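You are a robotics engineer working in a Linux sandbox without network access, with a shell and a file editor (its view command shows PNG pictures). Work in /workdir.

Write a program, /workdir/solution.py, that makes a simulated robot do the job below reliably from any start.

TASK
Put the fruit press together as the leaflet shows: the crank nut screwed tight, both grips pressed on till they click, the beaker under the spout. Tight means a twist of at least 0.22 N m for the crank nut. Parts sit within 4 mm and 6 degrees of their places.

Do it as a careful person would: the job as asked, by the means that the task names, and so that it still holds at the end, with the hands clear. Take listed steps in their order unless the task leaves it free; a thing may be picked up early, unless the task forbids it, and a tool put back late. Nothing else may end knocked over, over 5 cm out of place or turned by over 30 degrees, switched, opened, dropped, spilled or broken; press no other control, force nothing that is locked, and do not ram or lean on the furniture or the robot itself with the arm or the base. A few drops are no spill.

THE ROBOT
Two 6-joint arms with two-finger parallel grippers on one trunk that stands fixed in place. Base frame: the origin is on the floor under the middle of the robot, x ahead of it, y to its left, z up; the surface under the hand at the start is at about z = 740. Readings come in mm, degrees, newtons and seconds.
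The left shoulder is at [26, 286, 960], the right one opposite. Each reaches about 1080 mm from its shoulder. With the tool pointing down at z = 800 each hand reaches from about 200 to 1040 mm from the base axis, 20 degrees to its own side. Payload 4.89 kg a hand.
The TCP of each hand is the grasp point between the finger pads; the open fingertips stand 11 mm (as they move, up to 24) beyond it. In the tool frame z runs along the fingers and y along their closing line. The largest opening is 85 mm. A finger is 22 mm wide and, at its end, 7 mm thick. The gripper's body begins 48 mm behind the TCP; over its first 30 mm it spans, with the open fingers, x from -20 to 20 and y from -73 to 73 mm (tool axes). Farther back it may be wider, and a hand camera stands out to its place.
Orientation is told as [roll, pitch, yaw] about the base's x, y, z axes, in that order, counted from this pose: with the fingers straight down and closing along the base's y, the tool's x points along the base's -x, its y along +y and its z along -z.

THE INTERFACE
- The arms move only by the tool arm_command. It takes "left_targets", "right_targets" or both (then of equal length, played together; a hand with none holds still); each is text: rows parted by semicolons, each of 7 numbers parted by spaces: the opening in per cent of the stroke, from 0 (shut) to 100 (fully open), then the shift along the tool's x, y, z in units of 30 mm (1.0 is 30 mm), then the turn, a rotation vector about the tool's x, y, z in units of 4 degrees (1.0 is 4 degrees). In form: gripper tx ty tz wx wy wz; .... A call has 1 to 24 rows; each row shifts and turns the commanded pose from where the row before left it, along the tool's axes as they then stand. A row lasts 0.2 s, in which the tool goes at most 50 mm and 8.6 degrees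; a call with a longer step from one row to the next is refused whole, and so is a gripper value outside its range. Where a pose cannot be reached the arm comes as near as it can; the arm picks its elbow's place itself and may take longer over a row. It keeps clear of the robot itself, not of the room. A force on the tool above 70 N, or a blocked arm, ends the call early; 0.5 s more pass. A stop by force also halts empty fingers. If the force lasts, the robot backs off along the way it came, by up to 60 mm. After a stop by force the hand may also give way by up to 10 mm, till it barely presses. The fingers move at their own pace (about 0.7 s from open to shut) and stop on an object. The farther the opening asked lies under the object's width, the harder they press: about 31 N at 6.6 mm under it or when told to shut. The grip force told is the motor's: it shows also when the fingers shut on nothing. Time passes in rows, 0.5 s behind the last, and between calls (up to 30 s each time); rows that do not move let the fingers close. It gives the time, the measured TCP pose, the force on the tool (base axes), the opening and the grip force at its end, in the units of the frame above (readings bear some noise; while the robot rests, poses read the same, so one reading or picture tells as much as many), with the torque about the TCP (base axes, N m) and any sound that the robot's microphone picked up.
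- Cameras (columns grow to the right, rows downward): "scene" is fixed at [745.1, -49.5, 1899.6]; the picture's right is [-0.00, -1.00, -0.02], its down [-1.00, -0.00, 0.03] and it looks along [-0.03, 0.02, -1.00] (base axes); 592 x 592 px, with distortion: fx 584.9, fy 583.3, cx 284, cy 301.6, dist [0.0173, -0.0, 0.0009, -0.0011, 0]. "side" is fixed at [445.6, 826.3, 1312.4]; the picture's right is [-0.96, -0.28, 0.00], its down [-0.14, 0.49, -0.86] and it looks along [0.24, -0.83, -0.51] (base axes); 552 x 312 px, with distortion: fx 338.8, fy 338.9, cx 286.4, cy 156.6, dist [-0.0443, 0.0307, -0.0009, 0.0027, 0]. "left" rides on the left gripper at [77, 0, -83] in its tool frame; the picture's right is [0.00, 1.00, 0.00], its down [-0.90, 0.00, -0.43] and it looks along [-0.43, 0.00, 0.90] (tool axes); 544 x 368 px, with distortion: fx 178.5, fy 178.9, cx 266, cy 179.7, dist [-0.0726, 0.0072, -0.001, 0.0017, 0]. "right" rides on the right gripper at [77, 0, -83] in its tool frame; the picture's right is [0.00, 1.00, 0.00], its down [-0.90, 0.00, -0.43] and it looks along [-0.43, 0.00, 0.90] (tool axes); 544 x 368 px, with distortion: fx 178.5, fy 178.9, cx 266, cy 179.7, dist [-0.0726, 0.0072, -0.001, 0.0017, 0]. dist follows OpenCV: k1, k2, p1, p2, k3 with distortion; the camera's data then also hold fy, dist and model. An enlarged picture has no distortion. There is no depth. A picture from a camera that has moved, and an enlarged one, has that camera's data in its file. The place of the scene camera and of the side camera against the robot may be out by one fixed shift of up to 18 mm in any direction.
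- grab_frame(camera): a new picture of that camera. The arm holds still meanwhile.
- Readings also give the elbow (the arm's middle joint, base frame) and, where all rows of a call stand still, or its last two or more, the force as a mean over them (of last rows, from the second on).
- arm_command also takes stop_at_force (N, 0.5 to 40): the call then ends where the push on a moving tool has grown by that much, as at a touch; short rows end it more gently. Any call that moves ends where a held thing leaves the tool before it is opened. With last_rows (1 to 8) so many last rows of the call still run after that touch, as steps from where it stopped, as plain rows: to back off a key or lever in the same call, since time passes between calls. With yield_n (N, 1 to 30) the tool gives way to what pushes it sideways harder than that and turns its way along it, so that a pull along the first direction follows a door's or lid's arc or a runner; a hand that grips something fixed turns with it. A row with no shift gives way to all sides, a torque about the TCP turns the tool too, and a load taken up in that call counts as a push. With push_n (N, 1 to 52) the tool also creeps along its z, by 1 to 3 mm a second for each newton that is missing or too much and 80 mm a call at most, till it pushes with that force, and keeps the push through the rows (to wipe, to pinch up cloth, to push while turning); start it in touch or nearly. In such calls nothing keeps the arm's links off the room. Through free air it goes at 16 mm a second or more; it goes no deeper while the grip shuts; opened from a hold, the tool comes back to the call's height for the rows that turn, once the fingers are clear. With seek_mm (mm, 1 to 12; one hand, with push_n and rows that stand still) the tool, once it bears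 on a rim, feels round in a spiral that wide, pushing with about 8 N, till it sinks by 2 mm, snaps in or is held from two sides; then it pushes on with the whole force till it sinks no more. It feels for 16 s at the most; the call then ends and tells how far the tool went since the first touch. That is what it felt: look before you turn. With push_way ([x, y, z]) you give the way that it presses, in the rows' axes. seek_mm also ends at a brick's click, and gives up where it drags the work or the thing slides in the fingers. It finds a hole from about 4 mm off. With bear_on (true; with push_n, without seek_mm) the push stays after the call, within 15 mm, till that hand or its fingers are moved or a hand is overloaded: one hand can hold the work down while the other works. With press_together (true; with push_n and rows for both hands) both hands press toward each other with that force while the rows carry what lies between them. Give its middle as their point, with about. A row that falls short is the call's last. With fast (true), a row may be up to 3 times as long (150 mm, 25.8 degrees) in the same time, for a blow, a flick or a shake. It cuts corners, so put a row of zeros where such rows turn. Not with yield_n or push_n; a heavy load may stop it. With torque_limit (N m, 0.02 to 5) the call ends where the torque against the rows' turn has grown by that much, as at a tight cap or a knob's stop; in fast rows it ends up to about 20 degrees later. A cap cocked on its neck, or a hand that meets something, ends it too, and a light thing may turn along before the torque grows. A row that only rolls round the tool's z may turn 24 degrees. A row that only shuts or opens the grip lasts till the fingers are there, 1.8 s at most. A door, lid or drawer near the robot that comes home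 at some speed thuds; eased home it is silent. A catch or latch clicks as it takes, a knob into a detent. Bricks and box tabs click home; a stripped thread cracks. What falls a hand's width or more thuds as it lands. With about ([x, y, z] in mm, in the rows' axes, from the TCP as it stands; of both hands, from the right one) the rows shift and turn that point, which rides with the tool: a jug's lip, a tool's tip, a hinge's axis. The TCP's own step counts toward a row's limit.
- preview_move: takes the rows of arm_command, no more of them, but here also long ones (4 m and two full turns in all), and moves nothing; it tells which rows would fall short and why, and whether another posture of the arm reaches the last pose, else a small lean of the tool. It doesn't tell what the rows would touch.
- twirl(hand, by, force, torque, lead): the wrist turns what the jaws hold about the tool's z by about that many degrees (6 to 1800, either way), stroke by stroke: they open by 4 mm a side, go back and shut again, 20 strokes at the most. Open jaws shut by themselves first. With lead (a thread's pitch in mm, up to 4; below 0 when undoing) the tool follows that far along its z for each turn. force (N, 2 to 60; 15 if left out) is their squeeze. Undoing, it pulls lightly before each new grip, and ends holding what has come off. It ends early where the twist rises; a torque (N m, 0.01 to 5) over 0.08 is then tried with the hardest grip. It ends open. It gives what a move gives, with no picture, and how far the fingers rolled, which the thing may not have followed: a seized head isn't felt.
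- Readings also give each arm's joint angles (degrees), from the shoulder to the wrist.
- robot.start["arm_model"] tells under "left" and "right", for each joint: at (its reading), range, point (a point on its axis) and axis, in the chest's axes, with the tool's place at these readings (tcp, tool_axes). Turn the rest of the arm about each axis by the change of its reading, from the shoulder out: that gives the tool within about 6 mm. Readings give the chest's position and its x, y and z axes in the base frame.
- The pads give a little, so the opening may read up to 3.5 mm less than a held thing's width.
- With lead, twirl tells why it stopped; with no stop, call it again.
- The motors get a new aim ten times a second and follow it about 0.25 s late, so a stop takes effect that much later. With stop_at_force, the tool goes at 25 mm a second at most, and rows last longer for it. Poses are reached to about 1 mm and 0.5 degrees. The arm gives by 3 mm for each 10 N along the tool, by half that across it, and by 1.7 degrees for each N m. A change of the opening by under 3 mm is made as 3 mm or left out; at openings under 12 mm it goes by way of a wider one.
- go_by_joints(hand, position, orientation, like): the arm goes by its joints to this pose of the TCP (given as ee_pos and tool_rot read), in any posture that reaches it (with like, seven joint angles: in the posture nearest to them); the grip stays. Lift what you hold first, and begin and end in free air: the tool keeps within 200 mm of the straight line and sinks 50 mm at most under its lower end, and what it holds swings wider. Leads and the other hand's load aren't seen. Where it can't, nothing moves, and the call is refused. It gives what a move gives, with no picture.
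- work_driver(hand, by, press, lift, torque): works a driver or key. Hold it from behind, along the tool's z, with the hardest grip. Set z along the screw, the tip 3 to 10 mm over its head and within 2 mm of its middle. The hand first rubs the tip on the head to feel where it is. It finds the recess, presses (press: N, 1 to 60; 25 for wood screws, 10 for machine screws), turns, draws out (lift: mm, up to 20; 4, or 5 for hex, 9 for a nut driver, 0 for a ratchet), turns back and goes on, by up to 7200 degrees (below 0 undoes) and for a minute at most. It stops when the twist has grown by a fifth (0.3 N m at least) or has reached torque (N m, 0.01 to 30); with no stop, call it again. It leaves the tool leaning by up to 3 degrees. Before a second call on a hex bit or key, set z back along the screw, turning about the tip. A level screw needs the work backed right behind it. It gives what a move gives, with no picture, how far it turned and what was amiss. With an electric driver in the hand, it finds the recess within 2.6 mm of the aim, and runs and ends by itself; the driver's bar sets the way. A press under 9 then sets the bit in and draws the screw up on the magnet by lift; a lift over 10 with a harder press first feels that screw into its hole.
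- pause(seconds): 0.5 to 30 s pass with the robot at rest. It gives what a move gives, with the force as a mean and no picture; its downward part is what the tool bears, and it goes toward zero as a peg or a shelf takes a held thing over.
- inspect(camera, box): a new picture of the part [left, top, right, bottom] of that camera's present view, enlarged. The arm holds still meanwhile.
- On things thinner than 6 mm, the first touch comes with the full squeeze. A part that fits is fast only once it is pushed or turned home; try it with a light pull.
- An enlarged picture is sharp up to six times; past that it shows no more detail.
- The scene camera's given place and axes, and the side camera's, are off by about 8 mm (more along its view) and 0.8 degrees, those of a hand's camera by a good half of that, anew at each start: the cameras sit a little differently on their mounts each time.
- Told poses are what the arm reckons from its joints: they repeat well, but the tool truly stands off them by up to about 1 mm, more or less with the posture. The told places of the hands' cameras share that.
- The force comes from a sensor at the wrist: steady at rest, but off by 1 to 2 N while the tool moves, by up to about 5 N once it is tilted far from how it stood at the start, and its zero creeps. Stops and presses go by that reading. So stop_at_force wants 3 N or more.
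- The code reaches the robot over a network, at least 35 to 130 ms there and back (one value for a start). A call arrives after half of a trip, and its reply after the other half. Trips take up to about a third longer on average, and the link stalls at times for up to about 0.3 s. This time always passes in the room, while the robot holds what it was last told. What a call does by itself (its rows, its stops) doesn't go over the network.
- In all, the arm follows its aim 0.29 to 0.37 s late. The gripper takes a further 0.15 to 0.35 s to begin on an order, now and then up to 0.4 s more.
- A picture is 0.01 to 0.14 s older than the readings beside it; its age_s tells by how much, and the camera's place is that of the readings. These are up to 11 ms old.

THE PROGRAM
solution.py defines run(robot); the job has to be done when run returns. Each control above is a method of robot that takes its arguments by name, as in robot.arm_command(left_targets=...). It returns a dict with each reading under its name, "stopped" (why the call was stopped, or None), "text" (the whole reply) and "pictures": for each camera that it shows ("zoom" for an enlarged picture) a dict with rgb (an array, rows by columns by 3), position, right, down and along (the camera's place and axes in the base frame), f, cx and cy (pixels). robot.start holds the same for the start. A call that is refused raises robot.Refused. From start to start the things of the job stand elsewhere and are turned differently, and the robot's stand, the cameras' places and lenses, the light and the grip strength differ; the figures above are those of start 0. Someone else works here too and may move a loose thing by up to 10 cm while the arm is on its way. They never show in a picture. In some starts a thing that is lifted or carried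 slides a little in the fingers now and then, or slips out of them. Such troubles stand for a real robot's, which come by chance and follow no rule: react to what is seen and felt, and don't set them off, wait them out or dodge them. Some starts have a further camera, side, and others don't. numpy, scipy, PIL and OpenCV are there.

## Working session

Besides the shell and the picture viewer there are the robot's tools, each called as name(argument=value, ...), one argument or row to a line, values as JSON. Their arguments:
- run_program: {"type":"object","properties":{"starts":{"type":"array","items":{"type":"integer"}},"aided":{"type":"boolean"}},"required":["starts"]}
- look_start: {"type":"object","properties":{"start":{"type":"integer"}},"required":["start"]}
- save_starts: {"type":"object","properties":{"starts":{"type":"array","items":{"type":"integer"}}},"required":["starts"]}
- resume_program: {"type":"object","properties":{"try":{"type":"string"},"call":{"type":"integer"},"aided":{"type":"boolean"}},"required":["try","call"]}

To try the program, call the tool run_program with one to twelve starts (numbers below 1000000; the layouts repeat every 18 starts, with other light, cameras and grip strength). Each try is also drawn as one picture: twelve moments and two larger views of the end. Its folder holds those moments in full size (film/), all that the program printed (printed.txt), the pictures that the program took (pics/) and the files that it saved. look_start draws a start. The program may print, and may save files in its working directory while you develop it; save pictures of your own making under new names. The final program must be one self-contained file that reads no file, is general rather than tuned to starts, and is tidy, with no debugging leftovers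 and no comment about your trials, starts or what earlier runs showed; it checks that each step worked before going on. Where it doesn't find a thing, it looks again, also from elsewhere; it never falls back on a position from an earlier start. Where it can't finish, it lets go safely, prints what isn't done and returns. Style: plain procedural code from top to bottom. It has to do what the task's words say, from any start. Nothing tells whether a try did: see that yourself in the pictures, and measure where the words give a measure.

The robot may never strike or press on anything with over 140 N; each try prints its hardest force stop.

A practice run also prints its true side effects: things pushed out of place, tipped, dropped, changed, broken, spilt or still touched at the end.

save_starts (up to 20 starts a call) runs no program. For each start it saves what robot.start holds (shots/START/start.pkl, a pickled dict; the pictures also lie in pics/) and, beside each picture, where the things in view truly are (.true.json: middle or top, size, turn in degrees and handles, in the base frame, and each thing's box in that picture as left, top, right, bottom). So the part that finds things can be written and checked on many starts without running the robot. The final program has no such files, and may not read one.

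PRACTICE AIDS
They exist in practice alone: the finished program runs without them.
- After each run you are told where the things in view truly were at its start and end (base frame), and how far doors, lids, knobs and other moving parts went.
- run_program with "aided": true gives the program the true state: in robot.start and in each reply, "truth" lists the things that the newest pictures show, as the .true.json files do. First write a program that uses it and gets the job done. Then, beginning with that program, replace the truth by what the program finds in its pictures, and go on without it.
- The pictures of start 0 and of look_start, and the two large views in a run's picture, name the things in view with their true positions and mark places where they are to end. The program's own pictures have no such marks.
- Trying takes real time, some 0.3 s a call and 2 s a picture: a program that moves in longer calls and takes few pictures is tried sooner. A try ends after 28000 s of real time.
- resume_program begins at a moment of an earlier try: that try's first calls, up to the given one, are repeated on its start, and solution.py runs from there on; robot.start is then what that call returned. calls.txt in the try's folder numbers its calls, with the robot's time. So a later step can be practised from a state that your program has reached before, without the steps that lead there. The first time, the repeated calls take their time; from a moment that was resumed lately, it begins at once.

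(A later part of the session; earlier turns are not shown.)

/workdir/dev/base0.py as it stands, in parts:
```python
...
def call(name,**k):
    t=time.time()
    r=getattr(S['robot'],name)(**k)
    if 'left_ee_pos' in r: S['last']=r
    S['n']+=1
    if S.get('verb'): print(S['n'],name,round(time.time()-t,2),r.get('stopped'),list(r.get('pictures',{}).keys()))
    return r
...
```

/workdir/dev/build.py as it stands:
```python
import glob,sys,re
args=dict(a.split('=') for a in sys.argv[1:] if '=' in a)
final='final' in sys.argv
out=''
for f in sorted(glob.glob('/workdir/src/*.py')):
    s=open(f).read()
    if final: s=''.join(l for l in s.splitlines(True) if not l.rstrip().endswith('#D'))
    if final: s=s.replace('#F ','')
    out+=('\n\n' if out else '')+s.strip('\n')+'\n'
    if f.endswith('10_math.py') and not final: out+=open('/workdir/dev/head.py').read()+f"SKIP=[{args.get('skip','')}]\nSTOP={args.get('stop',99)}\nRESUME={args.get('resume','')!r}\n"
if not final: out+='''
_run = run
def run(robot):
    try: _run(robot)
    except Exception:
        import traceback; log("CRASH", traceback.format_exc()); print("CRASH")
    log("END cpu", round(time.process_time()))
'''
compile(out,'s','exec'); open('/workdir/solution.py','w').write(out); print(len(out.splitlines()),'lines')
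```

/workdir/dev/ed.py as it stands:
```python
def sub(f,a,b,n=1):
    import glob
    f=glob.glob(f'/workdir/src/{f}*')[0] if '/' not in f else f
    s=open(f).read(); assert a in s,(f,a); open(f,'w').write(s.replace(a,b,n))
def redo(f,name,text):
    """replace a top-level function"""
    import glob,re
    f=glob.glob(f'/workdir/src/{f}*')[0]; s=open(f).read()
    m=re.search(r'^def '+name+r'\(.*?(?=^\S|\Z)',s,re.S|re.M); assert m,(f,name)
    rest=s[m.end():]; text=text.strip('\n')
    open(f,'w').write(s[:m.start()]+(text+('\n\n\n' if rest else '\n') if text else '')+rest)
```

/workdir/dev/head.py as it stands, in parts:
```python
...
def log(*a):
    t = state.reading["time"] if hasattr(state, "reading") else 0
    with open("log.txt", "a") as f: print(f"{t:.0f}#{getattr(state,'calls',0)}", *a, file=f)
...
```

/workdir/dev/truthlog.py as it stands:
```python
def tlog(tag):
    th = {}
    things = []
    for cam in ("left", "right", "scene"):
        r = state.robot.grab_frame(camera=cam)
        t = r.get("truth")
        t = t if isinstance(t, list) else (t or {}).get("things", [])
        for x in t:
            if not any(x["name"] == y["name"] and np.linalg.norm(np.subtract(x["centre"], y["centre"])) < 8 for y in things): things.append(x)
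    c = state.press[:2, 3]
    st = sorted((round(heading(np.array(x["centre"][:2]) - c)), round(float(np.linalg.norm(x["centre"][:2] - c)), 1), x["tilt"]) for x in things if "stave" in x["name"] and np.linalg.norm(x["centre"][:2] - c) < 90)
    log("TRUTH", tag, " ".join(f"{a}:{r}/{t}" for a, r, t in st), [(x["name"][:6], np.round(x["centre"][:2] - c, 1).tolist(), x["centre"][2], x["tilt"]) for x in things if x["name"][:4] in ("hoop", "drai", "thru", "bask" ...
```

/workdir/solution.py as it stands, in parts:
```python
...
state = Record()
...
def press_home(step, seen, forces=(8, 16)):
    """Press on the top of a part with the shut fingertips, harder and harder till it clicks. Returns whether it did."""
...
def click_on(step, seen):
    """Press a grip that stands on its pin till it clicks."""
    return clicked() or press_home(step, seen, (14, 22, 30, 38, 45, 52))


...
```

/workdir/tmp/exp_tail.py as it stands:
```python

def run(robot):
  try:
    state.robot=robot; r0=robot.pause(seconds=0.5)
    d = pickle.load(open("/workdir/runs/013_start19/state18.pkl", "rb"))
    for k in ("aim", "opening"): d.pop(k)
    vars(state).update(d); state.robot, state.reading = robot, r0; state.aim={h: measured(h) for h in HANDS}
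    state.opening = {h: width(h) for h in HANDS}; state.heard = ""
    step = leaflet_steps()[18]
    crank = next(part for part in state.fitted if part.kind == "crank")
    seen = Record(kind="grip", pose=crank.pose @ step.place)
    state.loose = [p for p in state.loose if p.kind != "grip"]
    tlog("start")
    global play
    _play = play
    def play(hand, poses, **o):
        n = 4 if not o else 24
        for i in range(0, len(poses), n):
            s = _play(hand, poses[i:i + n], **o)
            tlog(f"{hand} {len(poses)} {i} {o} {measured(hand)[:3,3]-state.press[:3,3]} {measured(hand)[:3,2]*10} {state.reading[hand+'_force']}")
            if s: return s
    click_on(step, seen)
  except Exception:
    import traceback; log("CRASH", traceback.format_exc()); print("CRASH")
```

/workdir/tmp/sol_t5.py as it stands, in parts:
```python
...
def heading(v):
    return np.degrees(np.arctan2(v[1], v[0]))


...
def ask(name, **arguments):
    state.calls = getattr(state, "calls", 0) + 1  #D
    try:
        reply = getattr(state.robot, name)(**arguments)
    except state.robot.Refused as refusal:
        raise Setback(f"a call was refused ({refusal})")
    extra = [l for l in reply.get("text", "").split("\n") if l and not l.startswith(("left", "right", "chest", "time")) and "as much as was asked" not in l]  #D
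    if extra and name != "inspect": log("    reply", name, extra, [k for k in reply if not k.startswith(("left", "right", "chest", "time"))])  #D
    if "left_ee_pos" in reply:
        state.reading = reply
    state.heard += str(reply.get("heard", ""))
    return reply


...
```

```bash
cd /workdir; cat runs/017_start19/log.txt | cut -c1-420
```

```text
1755#705 TRUTH start -145:64.8/180 -107:63.9/180 -72:64.1/180 -36:64.3/0 1:64.8/0 37:63.5/2 72:65.1/180 107:64.9/179 143:65.1/0 179:65.2/180 [('drain ', [0.8, 1.0], 828.0, 0), ('thrust', [0.8, 0.0], 941.0, 0), ('iron h', [-0.2, -1.0], 922.0, 0)]
1757#706 TRUTH right 15 0 {} [ 38.3 -87.4 338.5] [-3.   5.4 -7.9] [-0.7, 0.7, -0.3] -145:64.8/180 -107:63.9/180 -72:64.1/180 -36:64.3/0 1:64.8/0 37:63.5/2 72:65.1/180 107:64.9/179 143:65.1/0 179:65.2/180 [('drain ', [0.8, 1.0], 828.0, 0), ('thrust', [0.8, 0.0], 941.0, 0), ('iron h', [-0.2, -1.0], 922.0, 0)]
1759#707 TRUTH right 15 4 {} [ 27.7 -67.6 330.4] [-2.2  2.9 -9.3] [0.1, 1.4, 0.2] -145:64.8/180 -107:63.9/180 -72:64.1/180 -36:64.3/0 1:64.8/0 37:63.5/2 72:65.1/180 107:64.9/179 143:65.1/0 179:65.2/180 [('drain ', [0.8, 1.0], 828.0, 0), ('thrust', [0.8, 0.0], 941.0, 0), ('iron h', [-0.2, -1.0], 922.0, 0)]
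1761#708 TRUTH right 15 8 {} [ 26. -49. 342.] [ -0.5   0.5 -10. ] [-0.7, 0.4, 0.2] -145:64.8/180 -107:63.9/180 -72:64.1/180 -36:64.3/0 1:64.8/0 37:63.5/2 72:65.1/180 107:64.9/179 143:65.1/0 179:65.2/180 [('drain ', [0.8, 1.0], 828.0, 0), ('thrust', [0.8, 0.0], 941.0, 0), ('iron h', [-0.2, -1.0], 922.0, 0)]
1763#709 TRUTH right 15 12 {} [ 25.7 -44.5 300.4] [ -0.   -0.1 -10. ] [-0.2, 0.3, 0.7] -145:64.8/180 -107:63.9/180 -72:64.1/180 -36:64.3/0 1:64.8/0 37:63.5/2 72:65.1/180 107:64.9/179 143:65.1/0 179:65.2/180 [('drain ', [0.8, 1.0], 828.0, 0), ('thrust', [0.8, 0.0], 941.0, 0), ('iron h', [-0.2, -1.0], 922.0, 0)]
1765#710 TRUTH right 1 0 {} [ 26.  -45.1 277.9] [  0.  -0. -10.] [0.3, 0.4, -0.1] -145:64.8/180 -107:63.9/180 -72:64.1/180 -36:64.3/0 1:64.8/0 37:63.5/2 72:65.1/180 107:64.9/179 143:65.1/0 179:65.2/180 [('drain ', [0.8, 1.0], 828.0, 0), ('thrust', [0.8, 0.0], 941.0, 0), ('iron h', [-0.2, -1.0], 922.0, 0)]
1767#711 TRUTH right 8 0 {'stop_at_force': 4} [ 26.5 -45.1 271.1] [  0.   0. -10.] [-0.9, -0.1, 1.9] -145:64.8/180 -107:63.9/180 -72:64.1/180 -36:64.3/0 1:64.8/0 37:63.5/2 72:65.1/180 107:64.9/179 143:65.1/0 179:65.2/180 [('drain ', [0.8, 1.0], 828.0, 0), ('thrust', [0.8, 0.0], 941.0, 0), ('iron h', [-0.2, -1.0], 922.0, 0)]
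1767#711   feel right 15.2 [-0.9, -0.1, 1.9] [ -0.3  -0.2 -15.2  -0.   -0.1  -0.2]
1767#712     reply arm_command ['heard: snap'] ['stopped', 'text', 'heard', 'truth', 'pictures']
1769#712 TRUTH right 5 0 {'push_n': 14, 'push_way': [0.0008726651798075193, 2.6899601976983844e-20, 0.9999996192276694]} [ 26.5 -45.2 269.9] [  0.1   0.  -10. ] [-1.1, -0.1, 12.1] -145:64.8/180 -107:63.9/180 -72:64.1/180 -36:64.3/0 1:64.8/0 37:63.5/1 72:65.1/180 107:64.9/179 143:65.1/0 179:65.2/180 [('drain ', [0.8, 1.0], 828.0, 0), ('thrust', [0.8, 0.0], 941.0, 0), ('iron h', [-0.2, -1.0], 922.0, 0)]
1769#712   pressed 14 0.0 [-1.1, -0.1, 12.1] 0
1771#713 TRUTH right 5 0 {} [ 25.8 -44.9 299.3] [  0.   0. -10.] [-0.5, 0.3, -0.5] -145:64.8/180 -107:63.9/180 -72:64.1/180 -36:64.3/0 1:64.8/0 37:63.5/1 72:65.1/180 107:64.9/179 143:65.1/0 179:65.2/180 [('drain ', [0.8, 1.0], 828.0, 0), ('thrust', [0.8, 0.0], 941.0, 0), ('iron h', [-0.2, -1.0], 922.0, 0)]
1772#714 TRUTH right 5 4 {} [ 27.  -45.5 314.6] [  0.   0. -10.] [-0.1, 0.5, 0.2] -145:64.8/180 -107:63.9/180 -72:64.1/180 -36:64.3/0 1:64.8/0 37:63.5/1 72:65.1/180 107:64.9/179 143:65.1/0 179:65.2/180 [('drain ', [0.8, 1.0], 828.0, 0), ('thrust', [0.8, 0.0], 941.0, 0), ('iron h', [-0.2, -1.0], 922.0, 0)]
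```

```bash
cd /workdir && python - <<'EOF'
s=open('tmp/exp_tail.py').read()
s=s.replace("n = 4 if not o else 24","n = 24").replace('    tlog("start")\n','')
s=s.replace("    click_on(step, seen)\n","    click_on(step, seen)\n    for f in (25, 40, 52):\n        state.heard=''; press_home(step, seen, (f,))\n")
open('tmp/exp_tail.py','w').write(s)
s=open('dev/truthlog.py').read()
s=s.replace('''" ".join(f"{a}:{r}/{t}" for a, r, t in st)''','''" ".join(f"{r:.0f}/{min(t,180-t)}" for a, r, t in st)''').replace('x["name"][:4] in ("hoop", "drai", "thru", "bask", "iron") or ','')
open('dev/truthlog.py','w').write(s)
EOF
cat tmp/solution_013.py dev/truthlog.py tmp/exp_tail.py > solution.py; ls runs/013_start19/pics | tail -42 | head -24 | tr '\n' ' '
```

```text
796_zoom.json 796_zoom.png 802_zoom.json 802_zoom.png 803_zoom.json 803_zoom.png 804_zoom.json 804_zoom.png 805_zoom.json 805_zoom.png 808_zoom.json 808_zoom.png 810_zoom.json 810_zoom.png 812_zoom.json 812_zoom.png 815_zoom.json 815_zoom.png 821_zoom.json 821_zoom.png 822_zoom.json 822_zoom.png 823_zoom.json 823_zoom.png 
```

resume_program(
  try="013_start19",
  call=732,
  aided=true,
)

```text
start 19: the program ran to its end; ended at 1797 s after 81 calls; force stops 0; side effects: none; picture: runs/018_start19/film.png
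truly, at the start (base frame, mm): drain disc middle [745.0, -120.0, 762.0], turned -90.0 degrees; pressing plate middle [779.0, -285.0, 765.0], turned -16.0 degrees; packing block middle [638.0, -57.0, 770.0], turned 86.0 degrees; packing block middle [616.0, -138.0, 770.0], turned 137.0 degrees; thrust washer middle [585.0, -329.0, 757.0], turned 105.0 degrees; oak stave middle [567.0, 518.0, 753.0], turned -89.0 degrees; oak stave middle [506.0, 348.0, 779.0], turned -90.0 degrees; oak stave middle [609.0, 261.0, 807.0], turned -18.0 degrees; oak stave middle [595.0, 233.0, 807.0], turned -90.0 degrees; oak stave middle [619.0, 328.0, 774.0], turned 102.0 degrees; oak stave middle [608.0, 436.0, 807.0], turned -141.0 degrees; oak stave middle [549.0, 355.0, 776.0], turned -12.0 degrees; oak stave middle [574.0, 306.0, 773.0], turned -78.0 degrees; oak stave middle [493.0, -2.0, 757.0], turned -137.0 degrees; oak stave middle [506.0, 46.0, 757.0], turned -134.0 degrees; iron hoop middle [725.0, 410.0, 761.0], turned -90.0 degrees
truly, at the end (base frame, mm): drain disc middle [701.0, 80.0, 828.0], turned -134.0 degrees; pressing plate middle [701.0, 79.0, 851.0], turned 72.0 degrees; packing block middle [700.0, 80.0, 882.0], turned 116.0 degrees; packing block middle [700.0, 80.0, 918.0], turned -158.0 degrees; thrust washer middle [701.0, 79.0, 941.0], turned -130.0 degrees; oak stave middle [635.0, 80.0, 873.0], turned -90.0 degrees; oak stave middle [681.0, 18.0, 873.0], turned 162.0 degrees; oak stave middle [765.0, 80.0, 873.0], turned -90.0 degrees; oak stave middle [751.0, 117.0, 873.0], turned -54.0 degrees; oak stave middle [720.0, 18.0, 873.0], turned 18.0 degrees; oak stave middle [753.0, 41.0, 873.0], turned -126.0 degrees; oak stave middle [720.0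, 141.0, 873.0], turned 162.0 degrees; oak stave middle [681.0, 141.0, 873.0], turned -162.0 degrees; oak stave middle [648.0, 118.0, 873.0], turned -126.0 degrees; oak stave middle [647.0, 42.0, 873.0], turned 126.0 degrees; iron hoop middle [700.0, 79.0, 922.0], turned -72.0 degrees
```

```bash
cd /workdir; cat runs/018_start19/log.txt | sed "s/, 'push_way'[^}]*//" | cut -c1-260
```

```text
1759#706 TRUTH right 15 0 {} [ 26.6 -44.7 300.2] [  0.  -0. -10.] [-0.6, 0.0, -0.2] 65/0 64/0 64/0 64/0 65/0 64/2 65/0 65/1 65/0 65/0 [('iron h', [-0.2, -1.0], 922.0, 0)]
1760#707 TRUTH right 1 0 {} [ 26.6 -44.6 278. ] [  0.  -0. -10.] [-1.0, -0.5, 0.9] 65/0 64/0 64/0 64/0 65/0 64/2 65/0 65/1 65/0 65/0 [('iron h', [-0.2, -1.0], 922.0, 0)]
1763#708 TRUTH right 8 0 {'stop_at_force': 4} [ 26.7 -44.7 271. ] [  0.  -0. -10.] [-1.2, 0.5, 1.0] 65/0 64/0 64/0 64/0 65/0 64/2 65/0 65/1 65/0 65/0 [('iron h', [-0.2, -1.0], 922.0, 0)]
1763#708   feel right 15.1 [-1.2, 0.5, 1.0] [ -0.5   0.2 -15.1   0.1   0.    0. ]
1763#709     reply arm_command ['heard: snap'] ['stopped', 'text', 'heard', 'truth', 'pictures']
1765#709 TRUTH right 5 0 {'push_n': 14} [ 26.9 -44.5 269.9] [  0.   0. -10.] [-1.8, -0.1, 14.4] 65/0 64/0 64/0 64/0 65/0 64/1 65/0 65/1 65/0 65/0 [('iron h', [-0.2, -1.0], 922.0, 0)]
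1765#709   pressed 14 0.0 [-1.8, -0.1, 14.4] 0
1767#710 TRUTH right 5 0 {} [ 26.6 -44.5 306.8] [  0.1   0.  -10. ] [-0.5, -0.4, -0.5] 65/0 64/0 64/0 64/0 65/0 64/1 65/0 65/1 65/0 65/0 [('iron h', [-0.2, -1.0], 922.0, 0)]
1769#711 TRUTH right 1 0 {} [ 26.  -45.2 300.3] [ -0.   -0.1 -10. ] [-0.8, 0.3, -0.2] 65/0 64/0 64/0 64/0 65/0 64/1 65/0 65/1 65/0 65/0 [('iron h', [-0.2, -1.0], 922.0, 0)]
1770#712 TRUTH right 1 0 {} [ 25.8 -45.3 278. ] [ -0.   -0.1 -10. ] [0.4, 0.1, 0.7] 65/0 64/0 64/0 64/0 65/0 64/1 65/0 65/1 65/0 65/0 [('iron h', [-0.2, -1.0], 922.0, 0)]
1772#713 TRUTH right 8 0 {'stop_at_force': 4} [ 26.1 -44.7 270. ] [ -0.   -0.1 -10. ] [-0.3, 0.3, 1.9] 65/0 64/0 64/0 64/0 65/0 64/1 65/0 65/1 65/0 65/0 [('iron h', [-0.2, -1.0], 922.0, 0)]
1772#713   feel right 14.1 [-0.3, 0.3, 1.9] [  0.1   0.2 -14.1   0.3   0.1  -0. ]
1774#714 TRUTH right 5 0 {'push_n': 25} [ 26.  -44.7 269.8] [  0.1  -0.  -10. ] [-1.3, -1.0, 24.4] 65/0 64/0 64/0 65/0 65/0 64/1 65/0 65/1 65/0 65/0 [('iron h', [-0.2, -1.0], 922.0, 0)]
1774#714   pressed 25 -0.1 [-1.3, -1.0, 24.4] 0
1777#715 TRUTH right 5 0 {} [ 26.4 -44.4 301.4] [ -0.  -0. -10.] [-0.9, 1.1, -0.1] 65/0 64/0 64/0 65/0 65/0 64/1 65/0 65/1 65/0 65/0 [('iron h', [-0.2, -1.0], 922.0, 0)]
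1778#716 TRUTH right 1 0 {} [ 26.4 -45.  300.2] [  0.   0. -10.] [-0.7, 0.2, 0.0] 65/0 64/0 64/0 65/0 65/0 64/1 65/0 65/1 65/0 65/0 [('iron h', [-0.2, -1.0], 922.0, 0)]
1780#717 TRUTH right 1 0 {} [ 26.5 -44.7 277.8] [  0.   0. -10.] [0.2, 0.6, -0.2] 65/0 64/0 64/0 65/0 65/0 64/1 65/0 65/1 65/0 65/0 [('iron h', [-0.2, -1.0], 922.0, 0)]
1782#718 TRUTH right 8 0 {'stop_at_force': 4} [ 26.9 -44.9 270.1] [  0.   0. -10.] [-0.4, 0.3, 0.7] 65/0 64/0 64/0 65/0 65/0 64/1 65/0 65/1 65/0 65/0 [('iron h', [-0.2, -1.0], 922.0, 0)]
1782#718   feel right 14.3 [-0.4, 0.3, 0.7] [ -0.7  -0.  -14.2  -0.2  -0.2  -0. ]
1784#719 TRUTH right 5 0 {'push_n': 40} [ 26.7 -44.9 269.8] [  0.2   0.1 -10. ] [-3.3, -2.0, 38.0] 65/0 64/0 64/0 65/0 65/0 64/1 65/0 65/1 65/0 65/0 [('iron h', [-0.2, -1.0], 922.0, 0)]
1784#719   pressed 40 -0.1 [-3.3, -2.0, 38.0] 0
1786#720 TRUTH right 5 0 {} [ 26.5 -44.3 293.1] [ -0.   0. -10.] [-0.3, 0.0, -0.8] 65/0 64/0 64/0 65/0 65/0 64/1 65/0 65/1 65/0 65/0 [('iron h', [-0.2, 0.0], 922.0, 0)]
1788#721 TRUTH right 1 0 {} [ 26.5 -46.2 299.3] [ -0.   0. -10.] [-0.7, -0.4, -0.4] 65/0 64/0 64/0 65/0 65/0 64/1 65/0 65/1 65/0 65/0 [('iron h', [-0.2, 0.0], 922.0, 0)]
1789#722 TRUTH right 1 0 {} [ 26.1 -44.8 278.3] [ -0.   0. -10.] [-0.4, 0.4, 0.0] 65/0 64/0 64/0 65/0 65/0 64/1 65/0 65/1 65/0 65/0 [('iron h', [-0.2, 0.0], 922.0, 0)]
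1792#723 TRUTH right 8 0 {'stop_at_force': 4} [ 26.6 -44.7 269.9] [ -0.   0. -10.] [-1.2, 0.9, 0.2] 65/0 64/0 64/0 65/0 65/0 64/1 65/0 65/1 65/0 65/0 [('iron h', [-0.2, 0.0], 922.0, 0)]
1792#723   feel right 14.0 [-1.2, 0.9, 0.2] [ -0.4   0.2 -14.   -0.1   0.1   0. ]
1794#724 TRUTH right 5 0 {'push_n': 52} [ 26.2 -44.7 269.5] [  0.2   0.1 -10. ] [-4.4, -1.5, 48.1] 65/0 64/0 64/0 65/0 65/0 64/1 65/0 65/1 65/0 65/0 [('iron h', [-0.2, -1.0], 922.0, 0)]
1794#724   pressed 52 -0.4 [-4.4, -1.5, 48.1] 0
1796#725 TRUTH right 5 0 {} [ 27.3 -44.4 287.4] [ -0.  -0. -10.] [-0.3, -0.2, 0.1] 65/0 64/0 64/0 65/0 65/0 64/1 65/0 65/1 65/0 65/0 [('iron h', [-0.2, 0.0], 922.0, 0)]
```

```bash
cd /workdir && cat >> dev/head.py <<'EOF'
WATCH = {}
def watch(reply):
    t = reply.get("truth")
    if not t or not hasattr(state, "press"): return
    t = t if isinstance(t, list) else t.get("things", [])
    c, out = state.press[:2, 3], []
    for x in t:
        v = np.array(x["centre"][:2]) - c
        if np.linalg.norm(v) > 75 or not 800 < x["centre"][2] < 945 or "block" in x["name"]: continue
        if "stave" in x["name"] and x["centre"][2] > 880: continue
        key = "st%d" % (round((heading(v) - heading(state.press[:3, 0])) / 36) % 10) if "stave" in x["name"] else x["name"].split()[-1]
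        now = np.array([*x["centre"], min(x["tilt"], 180 - x["tilt"])])
        if key not in WATCH or np.linalg.norm(now - WATCH[key]) > 1.9:
            WATCH[key] = now
            out.append(f"{key}:{np.linalg.norm(v):.1f}/z{now[2]:.0f}/t{now[3]:.0f}")
    if out: log("   TRUTH", *out)
EOF
python - <<'EOF'
exec(open('/workdir/dev/ed.py').read())
sub('30','''    if "left_ee_pos" in reply:
        state.reading = reply
''','''    if "left_ee_pos" in reply:
        state.reading = reply
    watch(reply)  #D
''')
EOF
python dev/build.py
free -m
```

```text
2111 lines
               total        used        free      shared  buff/cache   available
Mem:            3984         368        3578          13         265        3615
Swap:              0           0           0
```

run_program(
  starts=[38,39,40,41,43,44,45,50,52],
  aided=true,
)

```text
start 38: the program ran to its end; ended at 1621 s after 839 calls; force stops 0; side effects: none; picture: runs/019_start38/film.png
truly, at the start (base frame, mm): drain disc middle [541.0, -149.0, 762.0], turned 90.0 degrees; pressing plate middle [569.0, -321.0, 765.0], turned -105.0 degrees; packing block middle [368.0, -123.0, 770.0], turned 166.0 degrees; packing block middle [375.0, -250.0, 770.0], turned -90.0 degrees; thrust washer middle [384.0, -386.0, 757.0], turned 72.0 degrees; oak stave middle [295.0, 449.0, 807.0], turned -152.0 degrees; oak stave middle [299.0, 237.0, 807.0], turned 71.0 degrees; oak stave middle [512.0, 263.0, 757.0], turned -89.0 degrees; oak stave middle [391.0, 173.0, 757.0], turned -140.0 degrees; oak stave middle [254.0, 104.0, 757.0], turned 32.0 degrees; oak stave middle [226.0, 446.0, 757.0], turned -35.0 degrees; oak stave middle [235.0, 138.0, 770.0], turned -43.0 degrees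; oak stave middle [247.0, 52.0, 807.0], turned -130.0 degrees; oak stave middle [505.0, 215.0, 757.0], turned 73.0 degrees; oak stave middle [510.0, 171.0, 757.0], turned 87.0 degrees; iron hoop middle [475.0, 360.0, 761.0], turned -90.0 degrees
truly, at the end (base frame, mm): drain disc middle [450.0, 30.0, 828.0], turned 115.0 degrees; pressing plate middle [450.0, 30.0, 851.0], turned -23.0 degrees; packing block middle [451.0, 30.0, 882.0], turned -153.0 degrees; packing block middle [450.0, 30.0, 918.0], turned -9.0 degrees; thrust washer middle [449.0, 29.0, 941.0], turned 161.0 degrees; oak stave middle [502.0, -8.0, 873.0], turned 54.0 degrees; oak stave middle [515.0, 30.0, 873.0], turned -90.0 degrees; oak stave middle [429.0, 92.0, 873.0], turned 18.0 degrees; oak stave middle [430.0, -33.0, 873.0], turned 162.0 degrees; oak stave middle [470.0, 91.0, 873.0], turned -18.0 degrees; oak stave middle [384.0, 30.0, 873.0], turned 90.0 degrees; oak stave middle [470.0, -32.0, 873.0], turned 18.0 degrees; oak stave middle [503.0, 67.0, 873.0], turned -54.0 degrees; oak stave middle [397.0, -9.0, 873.0], turned 126.0 degrees; oak stave middle [397.0, 69.0, 873.0], turned 54.0 degrees; iron hoop middle [450.0, 29.0, 921.0], turned -135.0 degrees

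start 39: the program ran to its end; ended at 1704 s after 873 calls; force stops 0; side effects: none; picture: runs/019_start39/film.png
truly, at the start (base frame, mm): drain disc middle [787.0, -193.0, 762.0], turned 6.0 degrees; pressing plate middle [795.0, -320.0, 765.0], turned -90.0 degrees; packing block middle [652.0, -131.0, 770.0], turned -31.0 degrees; packing block middle [676.0, -276.0, 770.0], turned 149.0 degrees; thrust washer middle [613.0, -404.0, 755.0], turned -163.0 degrees; oak stave middle [628.0, 454.0, 807.0], turned -32.0 degrees; oak stave middle [535.0, 215.0, 766.0], turned -50.0 degrees; oak stave middle [533.0, 345.0, 807.0], turned 61.0 degrees; oak stave middle [549.0, 144.0, 771.0], turned -97.0 degrees; oak stave middle [568.0, 78.0, 757.0], turned -177.0 degrees; oak stave middle [669.0, 383.0, 757.0], turned -178.0 degrees; oak stave middle [688.0, 240.0, 757.0], turned 142.0 degrees; oak stave middle [597.0, 322.0, 807.0], turned 43.0 degrees; oak stave middle [532.0, 114.0, 757.0], turned 5.0 degrees; oak stave middle [832.0, 239.0, 757.0], turned -168.0 degrees; iron hoop middle [775.0, 360.0, 761.0], turned -90.0 degrees
truly, at the end (base frame, mm): drain disc middle [749.0, 29.0, 828.0], turned -11.0 degrees; pressing plate middle [749.0, 29.0, 851.0], turned -18.0 degrees; packing block middle [749.0, 30.0, 918.0], turned 69.0 degrees; packing block middle [750.0, 29.0, 882.0], turned -151.0 degrees; thrust washer middle [749.0, 30.0, 941.0], turned -39.0 degrees; oak stave middle [802.0, -9.0, 873.0], turned 54.0 degrees; oak stave middle [769.0, -32.0, 873.0], turned 18.0 degrees; oak stave middle [802.0, 68.0, 873.0], turned -54.0 degrees; oak stave middle [730.0, 91.0, 873.0], turned -162.0 degrees; oak stave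 middle [697.0, -8.0, 873.0], turned 126.0 degrees; oak stave middle [685.0, 30.0, 873.0], turned -90.0 degrees; oak stave middle [770.0, 91.0, 873.0], turned 162.0 degrees; oak stave middle [815.0, 29.0, 873.0], turned -90.0 degrees; oak stave middle [697.0, 68.0, 873.0], turned -126.0 degrees; oak stave middle [731.0, -32.0, 873.0], turned -18.0 degrees; iron hoop middle [749.0, 31.0, 921.0], turned -58.0 degrees

start 40: the program ran to its end; ended at 1231 s after 690 calls; force stops 0; side effects: none; picture: runs/019_start40/film.png
truly, at the start (base frame, mm): drain disc middle [751.0, -88.0, 762.0], turned 7.0 degrees; pressing plate middle [814.0, -247.0, 765.0], turned 0.0 degrees; packing block middle [646.0, -12.0, 770.0], turned -5.0 degrees; packing block middle [571.0, -154.0, 770.0], turned -81.0 degrees; thrust washer middle [673.0, -303.0, 756.0], turned -99.0 degrees; oak stave middle [529.0, 527.0, 757.0], turned 168.0 degrees; oak stave middle [554.0, 458.0, 807.0], turned -90.0 degrees; oak stave middle [690.0, 333.0, 757.0], turned -179.0 degrees; oak stave middle [569.0, 273.0, 799.0], turned 176.0 degrees; oak stave middle [534.0, 217.0, 757.0], turned 48.0 degrees; oak stave middle [578.0, 433.0, 773.0], turned -52.0 degrees; oak stave middle [664.0, 452.0, 807.0], turned 11.0 degrees; oak stave middle [731.0, 291.0, 757.0], turned 11.0 degrees; oak stave middle [754.0, 362.0, 807.0], turned -167.0 degrees; oak stave middle [531.0, 371.0, 766.0], turned -87.0 degrees; iron hoop middle [775.0, 460.0, 761.0], turned -90.0 degrees
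truly, at the end (base frame, mm): drain disc middle [750.0, 131.0, 828.0], turned 64.0 degrees; pressing plate middle [751.0, 130.0, 851.0], turned -32.0 degrees; packing block middle [750.0, 130.0, 882.0], turned 51.0 degrees; packing block middle [750.0, 130.0, 918.0], turned -20.0 degrees; thrust washer middle [673.0, -303.0, 756.0], turned -99.0 degrees; oak stave middle [697.0, 168.0, 873.0], turned -126.0 degrees; oak stave middle [802.0, 91.0, 873.0], turned -126.0 degrees; oak stave middle [665.0, -93.0, 757.0], turned 6.0 degrees; oak stave middle [815.0, 130.0, 873.0], turned 90.0 degrees; oak stave middle [730.0, 192.0, 873.0], turned 18.0 degrees; oak stave middle [770.0, 192.0, 873.0], turned 162.0 degrees; oak stave middle [771.0, 68.0, 873.0], turned 18.0 degrees; oak stave middle [697.0, 92.0, 873.0], turned 126.0 degrees; oak stave middle [803.0, 169.0, 873.0], turned 126.0 degrees; oak stave middle [729.0, 68.0, 873.0], turned 162.0 degrees; iron hoop middle [775.0, 460.0, 761.0], turned -90.0 degrees
Not done: stave 10, hoop, washer, crank nut, first grip, second grip, beaker. Stopped because the stave is gone from its place.

start 41: the program ran to its end; ended at 1469 s after 777 calls; force stops 0; side effects: none; picture: runs/019_start41/film.png
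truly, at the start (base frame, mm): drain disc middle [605.0, -127.0, 762.0], turned 9.0 degrees; pressing plate middle [545.0, -270.0, 765.0], turned -90.0 degrees; packing block middle [389.0, -64.0, 770.0], turned 1.0 degrees; packing block middle [416.0, -165.0, 770.0], turned -115.0 degrees; thrust washer middle [426.0, -355.0, 755.0], turned 31.0 degrees; oak stave middle [387.0, 518.0, 754.0], turned 99.0 degrees; oak stave middle [366.0, 299.0, 773.0], turned 91.0 degrees; oak stave middle [589.0, 267.0, 757.0], turned -179.0 degrees; oak stave middle [468.0, 213.0, 757.0], turned 125.0 degrees; oak stave middle [305.0, 30.0, 757.0], turned -148.0 degrees; oak stave middle [410.0, 439.0, 807.0], turned -106.0 degrees; oak stave middle [505.0, 280.0, 774.0], turned 65.0 degrees; oak stave middle [289.0, 187.0, 757.0], turned 59.0 degrees; oak stave middle [477.0, 261.0, 807.0], turned -131.0 degrees; oak stave middle [435.0, 255.0, 766.0], turned 140.0 degrees; iron hoop middle [525.0, 410.0, 761.0], turned -90.0 degrees
truly, at the end (base frame, mm): drain disc middle [500.0, 80.0, 828.0], turned 77.0 degrees; pressing plate middle [500.0, 81.0, 851.0], turned -21.0 degrees; packing block middle [500.0, 80.0, 882.0], turned 47.0 degrees; packing block middle [500.0, 81.0, 918.0], turned -57.0 degrees; thrust washer middle [500.0, 80.0, 941.0], turned 164.0 degrees; oak stave middle [435.0, 80.0, 873.0], turned 90.0 degrees; oak stave middle [520.0, 18.0, 873.0], turned 18.0 degrees; oak stave middle [447.0, 42.0, 873.0], turned 126.0 degrees; oak stave middle [480.0, 141.0, 873.0], turned -162.0 degrees; oak stave middle [480.0, 18.0, 873.0], turned 162.0 degrees; oak stave middle [565.0, 80.0, 873.0], turned 90.0 degrees; oak stave middle [553.0, 119.0, 873.0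], turned -54.0 degrees; oak stave middle [520.0, 141.0, 873.0], turned -18.0 degrees; oak stave middle [552.0, 42.0, 873.0], turned -126.0 degrees; oak stave middle [447.0, 118.0, 873.0], turned 54.0 degrees; iron hoop middle [500.0, 81.0, 921.0], turned -75.0 degrees

start 43: the program ran to its end; ended at 1624 s after 781 calls; force stops 0; side effects: none; picture: runs/019_start43/film.png
truly, at the start (base frame, mm): drain disc middle [854.0, -141.0, 762.0], turned 96.0 degrees; pressing plate middle [897.0, -298.0, 765.0], turned 157.0 degrees; packing block middle [725.0, -110.0, 770.0], turned -90.0 degrees; packing block middle [716.0, -208.0, 770.0], turned 178.0 degrees; thrust washer middle [703.0, -274.0, 757.0], turned -62.0 degrees; oak stave middle [632.0, 446.0, 807.0], turned -104.0 degrees; oak stave middle [721.0, 360.0, 757.0], turned -169.0 degrees; oak stave middle [853.0, 298.0, 757.0], turned -113.0 degrees; oak stave middle [608.0, 61.0, 757.0], turned 32.0 degrees; oak stave middle [659.0, 273.0, 807.0], turned -115.0 degrees; oak stave middle [576.0, 363.0, 757.0], turned -178.0 degrees; oak stave middle [761.0, 252.0, 757.0], turned -177.0 degrees; oak stave middle [720.0, 251.0, 807.0], turned 63.0 degrees; oak stave middle [638.0, 335.0, 807.0], turned 78.0 degrees; oak stave middle [687.0, -55.0, 757.0], turned 131.0 degrees; iron hoop middle [825.0, 410.0, 761.0], turned -90.0 degrees
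truly, at the end (base frame, mm): drain disc middle [800.0, 80.0, 828.0], turned 127.0 degrees; pressing plate middle [799.0, 80.0, 851.0], turned -120.0 degrees; packing block middle [800.0, 80.0, 918.0], turned -25.0 degrees; packing block middle [800.0, 80.0, 882.0], turned -113.0 degrees; thrust washer middle [800.0, 80.0, 941.0], turned 26.0 degrees; oak stave middle [852.0, 41.0, 873.0], turned -126.0 degrees; oak stave middle [747.0, 119.0, 873.0], turned 54.0 degrees; oak stave middle [780.0, 142.0, 873.0], turned -162.0 degrees; oak stave middle [748.0, 42.0, 873.0], turned -54.0 degrees; oak stave middle [819.0, 18.0, 873.0], turned -162.0 degrees; oak stave middle [735.0, 80.0, 873.0], turned 90.0 degrees; oak stave middle [780.0, 18.0, 873.0], turned -18.0 degrees; oak stave middle [852.0, 117.0, 873.0], turned -54.0 degrees; oak stave middle [865.0, 79.0, 873.0], turned -90.0 degrees; oak stave middle [820.0, 141.0, 873.0], turned -18.0 degrees; iron hoop middle [800.0, 81.0, 921.0], turned -90.0 degrees

start 44: the program ran to its end; ended at 1073 s after 602 calls; force stops 0; side effects: none; picture: runs/019_start44/film.png
truly, at the start (base frame, mm): drain disc middle [829.0, -92.0, 762.0], turned 90.0 degrees; pressing plate middle [852.0, -249.0, 765.0], turned -28.0 degrees; packing block middle [681.0, -30.0, 770.0], turned 20.0 degrees; packing block middle [672.0, -129.0, 770.0], turned 67.0 degrees; thrust washer middle [682.0, -308.0, 754.0], turned 152.0 degrees; oak stave middle [596.0, 493.0, 757.0], turned 172.0 degrees; oak stave middle [545.0, 151.0, 757.0], turned 7.0 degrees; oak stave middle [588.0, 211.0, 760.0], turned 175.0 degrees; oak stave middle [668.0, 287.0, 757.0], turned 179.0 degrees; oak stave middle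 [669.0, 376.0, 807.0], turned -101.0 degrees; oak stave middle [534.0, 572.0, 753.0], turned -65.0 degrees; oak stave middle [602.0, 333.0, 807.0], turned -147.0 degrees; oak stave middle [739.0, 252.0, 757.0], turned 84.0 degrees; oak stave middle [613.0, 393.0, 807.0], turned 80.0 degrees; oak stave middle [741.0, 278.0, 763.0], turned -97.0 degrees; iron hoop middle [775.0, 460.0, 761.0], turned -90.0 degrees
truly, at the end (base frame, mm): drain disc middle [750.0, 130.0, 828.0], turned 157.0 degrees; pressing plate middle [749.0, 129.0, 851.0], turned 54.0 degrees; packing block middle [750.0, 130.0, 882.0], turned 83.0 degrees; packing block middle [750.0, 129.0, 918.0], turned 110.0 degrees; thrust washer middle [682.0, -308.0, 754.0], turned 152.0 degrees; oak stave middle [596.0, 493.0, 757.0], turned 172.0 degrees; oak stave middle [770.0, 192.0, 873.0], turned -18.0 degrees; oak stave middle [770.0, 67.0, 873.0], turned -162.0 degrees; oak stave middle [674.0, 287.0, 757.0], turned -176.0 degrees; oak stave middle [815.0, 130.0, 873.0], turned 90.0 degrees; oak stave middle [730.0, 192.0, 873.0], turned -162.0 degrees; oak stave middle [802.0, 92.0, 873.0], turned -126.0 degrees; oak stave middle [748.0, 253.0, 757.0], turned 85.0 degrees; oak stave middle [802.0, 167.0, 873.0], turned -54.0 degrees; oak stave middle [729.0, 68.0, 873.0], turned -18.0 degrees; iron hoop middle [775.0, 460.0, 761.0], turned -90.0 degrees
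Not done: stave 8, stave 9, stave 10, hoop, washer, crank nut, first grip, second grip, beaker. Stopped because the fingers met something on their way in.

start 45: the program ran to its end; ended at 1288 s after 695 calls; force stops 0; side effects: none; picture: runs/019_start45/film.png
truly, at the start (base frame, mm): drain disc middle [495.0, -170.0, 762.0], turned -90.0 degrees; pressing plate middle [583.0, -329.0, 764.0], turned -94.0 degrees; packing block middle [375.0, -160.0, 770.0], turned -90.0 degrees; packing block middle [356.0, -264.0, 770.0], turned -52.0 degrees; thrust washer middle [375.0, -340.0, 757.0], turned -90.0 degrees; oak stave middle [212.0, 433.0, 751.0], turned 180.0 degrees; oak stave middle [348.0, 345.0, 806.0], turned -76.0 degrees; oak stave middle [350.0, 158.0, 769.0], turned 165.0 degrees; oak stave middle [245.0, 122.0, 765.0], turned -71.0 degrees; oak stave middle [387.0, -107.0, 757.0], turned 88.0 degrees; oak stave middle [519.0, 537.0, 745.0], turned -23.0 degrees; oak stave middle [326.0, 358.0, 807.0], turned -90.0 degrees; oak stave middle [227.0, 269.0, 764.0], turned 100.0 degrees; oak stave middle [399.0, 143.0, 797.0], turned 38.0 degrees; oak stave middle [260.0, 77.0, 757.0], turned 168.0 degrees; iron hoop middle [475.0, 360.0, 761.0], turned -90.0 degrees
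truly, at the end (base frame, mm): drain disc middle [451.0, 30.0, 828.0], turned -116.0 degrees; pressing plate middle [451.0, 30.0, 851.0], turned -55.0 degrees; packing block middle [451.0, 30.0, 882.0], turned -26.0 degrees; packing block middle [451.0, 30.0, 918.0], turned 10.0 degrees; thrust washer middle [375.0, -340.0, 757.0], turned -90.0 degrees; oak stave middle [211.0, 433.0, 751.0], turned -180.0 degrees; oak stave middle [515.0, 30.0, 873.0], turned -90.0 degrees; oak stave middle [430.0, 92.0, 873.0], turned 18.0 degrees; oak stave middle [503.0, 68.0, 873.0], turned -54.0 degrees; oak stave middle [378.0, -110.0, 757.0], turned 87.0 degrees; oak stave middle [397.0, -9.0, 873.0], turned 126.0 degrees; oak stave middle [502.0, -8.0, 873.0], turned -126.0 degrees; oak stave middle [470.0, -32.0, 873.0], turned -162.0 degrees; oak stave middle [471.0, 92.0, 873.0], turned 162.0 degrees; oak stave middle [430.0, -32.0, 873.0], turned 162.0 degrees; iron hoop middle [475.0, 360.0, 761.0], turned -90.0 degrees
Not done: stave 9, stave 10, hoop, washer, crank nut, first grip, second grip, beaker. Stopped because the stave is gone from its place.

start 50: the program ran to its end; ended at 1066 s after 560 calls; force stops 0; side effects: none; picture: runs/019_start50/film.png
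truly, at the start (base frame, mm): drain disc middle [543.0, -189.0, 762.0], turned 27.0 degrees; pressing plate middle [479.0, -340.0, 765.0], turned 100.0 degrees; packing block middle [340.0, -179.0, 770.0], turned 68.0 degrees; packing block middle [343.0, -250.0, 770.0], turned -89.0 degrees; thrust washer middle [329.0, -331.0, 757.0], turned 179.0 degrees; oak stave middle [369.0, 369.0, 757.0], turned -16.0 degrees; oak stave middle [413.0, 174.0, 757.0], turned 123.0 degrees; oak stave middle [231.0, -25.0, 757.0], turned 140.0 degrees; oak stave middle [232.0, 77.0, 757.0], turned 58.0 degrees; oak stave middle [410.0, -94.0, 757.0], turned -106.0 degrees; oak stave middle [292.0, 435.0, 757.0], turned -7.0 degrees; oak stave middle [286.0, 314.0, 807.0], turned 55.0 degrees; oak stave middle [551.0, 223.0, 757.0], turned 7.0 degrees; oak stave middle [236.0, 119.0, 757.0], turned -117.0 degrees; oak stave middle [439.0, 236.0, 757.0], turned 109.0 degrees; iron hoop middle [475.0, 360.0, 761.0], turned -90.0 degrees
truly, at the end (base frame, mm): drain disc middle [451.0, 30.0, 828.0], turned 18.0 degrees; pressing plate middle [450.0, 31.0, 851.0], turned 174.0 degrees; packing block middle [450.0, 29.0, 882.0], turned 126.0 degrees; packing block middle [450.0, 30.0, 918.0], turned -12.0 degrees; thrust washer middle [329.0, -331.0, 757.0], turned 179.0 degrees; oak stave middle [371.0, 365.0, 757.0], turned -20.0 degrees; oak stave middle [471.0, 92.0, 873.0], turned 162.0 degrees; oak stave middle [502.0, -9.0, 873.0], turned -126.0 degrees; oak stave middle [430.0, 92.0, 873.0], turned -162.0 degrees; oak stave middle [401.0, -150.0, 807.0], turned -180.0 degrees; oak stave middle [503.0, 68.0, 873.0], turned 126.0 degrees; oak stave middle [514.0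, 30.0, 873.0], turned -90.0 degrees; oak stave middle [429.0, -32.0, 873.0], turned -18.0 degrees; oak stave middle [397.0, -8.0, 873.0], turned 126.0 degrees; oak stave middle [470.0, -31.0, 873.0], turned 18.0 degrees; iron hoop middle [475.0, 360.0, 761.0], turned -90.0 degrees
Not done: stave 9, stave 10, hoop, washer, crank nut, first grip, second grip, beaker. Stopped because a call was refused (row 1 steps farther than a row can; nothing moved).

start 52: the program ran to its end; ended at 1475 s after 773 calls; force stops 0; side effects: none; picture: runs/019_start52/film.png
truly, at the start (base frame, mm): drain disc middle [521.0, -84.0, 762.0], turned 94.0 degrees; pressing plate middle [569.0, -286.0, 765.0], turned -170.0 degrees; packing block middle [395.0, -130.0, 770.0], turned 51.0 degrees; packing block middle [412.0, -213.0, 770.0], turned 127.0 degrees; thrust washer middle [432.0, -340.0, 757.0], turned 19.0 degrees; oak stave middle [409.0, 452.0, 807.0], turned 10.0 degrees; oak stave middle [328.0, 310.0, 807.0], turned 172.0 degrees; oak stave middle [409.0, 407.0, 807.0], turned 60.0 degrees; oak stave middle [478.0, 236.0, 807.0], turned 57.0 degrees; oak stave middle [291.0, 132.0, 757.0], turned 168.0 degrees; oak stave middle [312.0, 521.0, 752.0], turned -89.0 degrees; oak stave middle [550.0, 198.0, 757.0], turned -99.0 degrees; oak stave middle [470.0, 298.0, 757.0], turned -119.0 degrees; oak stave middle [574.0, 278.0, 765.0], turned -169.0 degrees; oak stave middle [428.0, 212.0, 757.0], turned -40.0 degrees; iron hoop middle [525.0, 410.0, 761.0], turned -90.0 degrees
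truly, at the end (base frame, mm): drain disc middle [501.0, 80.0, 828.0], turned 65.0 degrees; pressing plate middle [501.0, 80.0, 851.0], turned -92.0 degrees; packing block middle [501.0, 79.0, 882.0], turned 112.0 degrees; packing block middle [500.0, 80.0, 918.0], turned -155.0 degrees; thrust washer middle [500.0, 80.0, 941.0], turned 118.0 degrees; oak stave middle [520.0, 19.0, 873.0], turned 18.0 degrees; oak stave middle [565.0, 79.0, 873.0], turned 90.0 degrees; oak stave middle [552.0, 42.0, 873.0], turned 54.0 degrees; oak stave middle [553.0, 118.0, 873.0], turned -54.0 degrees; oak stave middle [520.0, 141.0, 873.0], turned 162.0 degrees; oak stave middle [448.0, 119.0, 873.0], turned -127.0 degrees; oak stave middle [447.0, 42.0, 873.0], turned -54.0 degrees; oak stave middle [480.0, 18.0, 873.0], turned -18.0 degrees; oak stave middle [481.0, 141.0, 873.0], turned -162.0 degrees; oak stave middle [435.0, 80.0, 873.0], turned -90.0 degrees; iron hoop middle [500.0, 79.0, 921.0], turned -74.0 degrees
```

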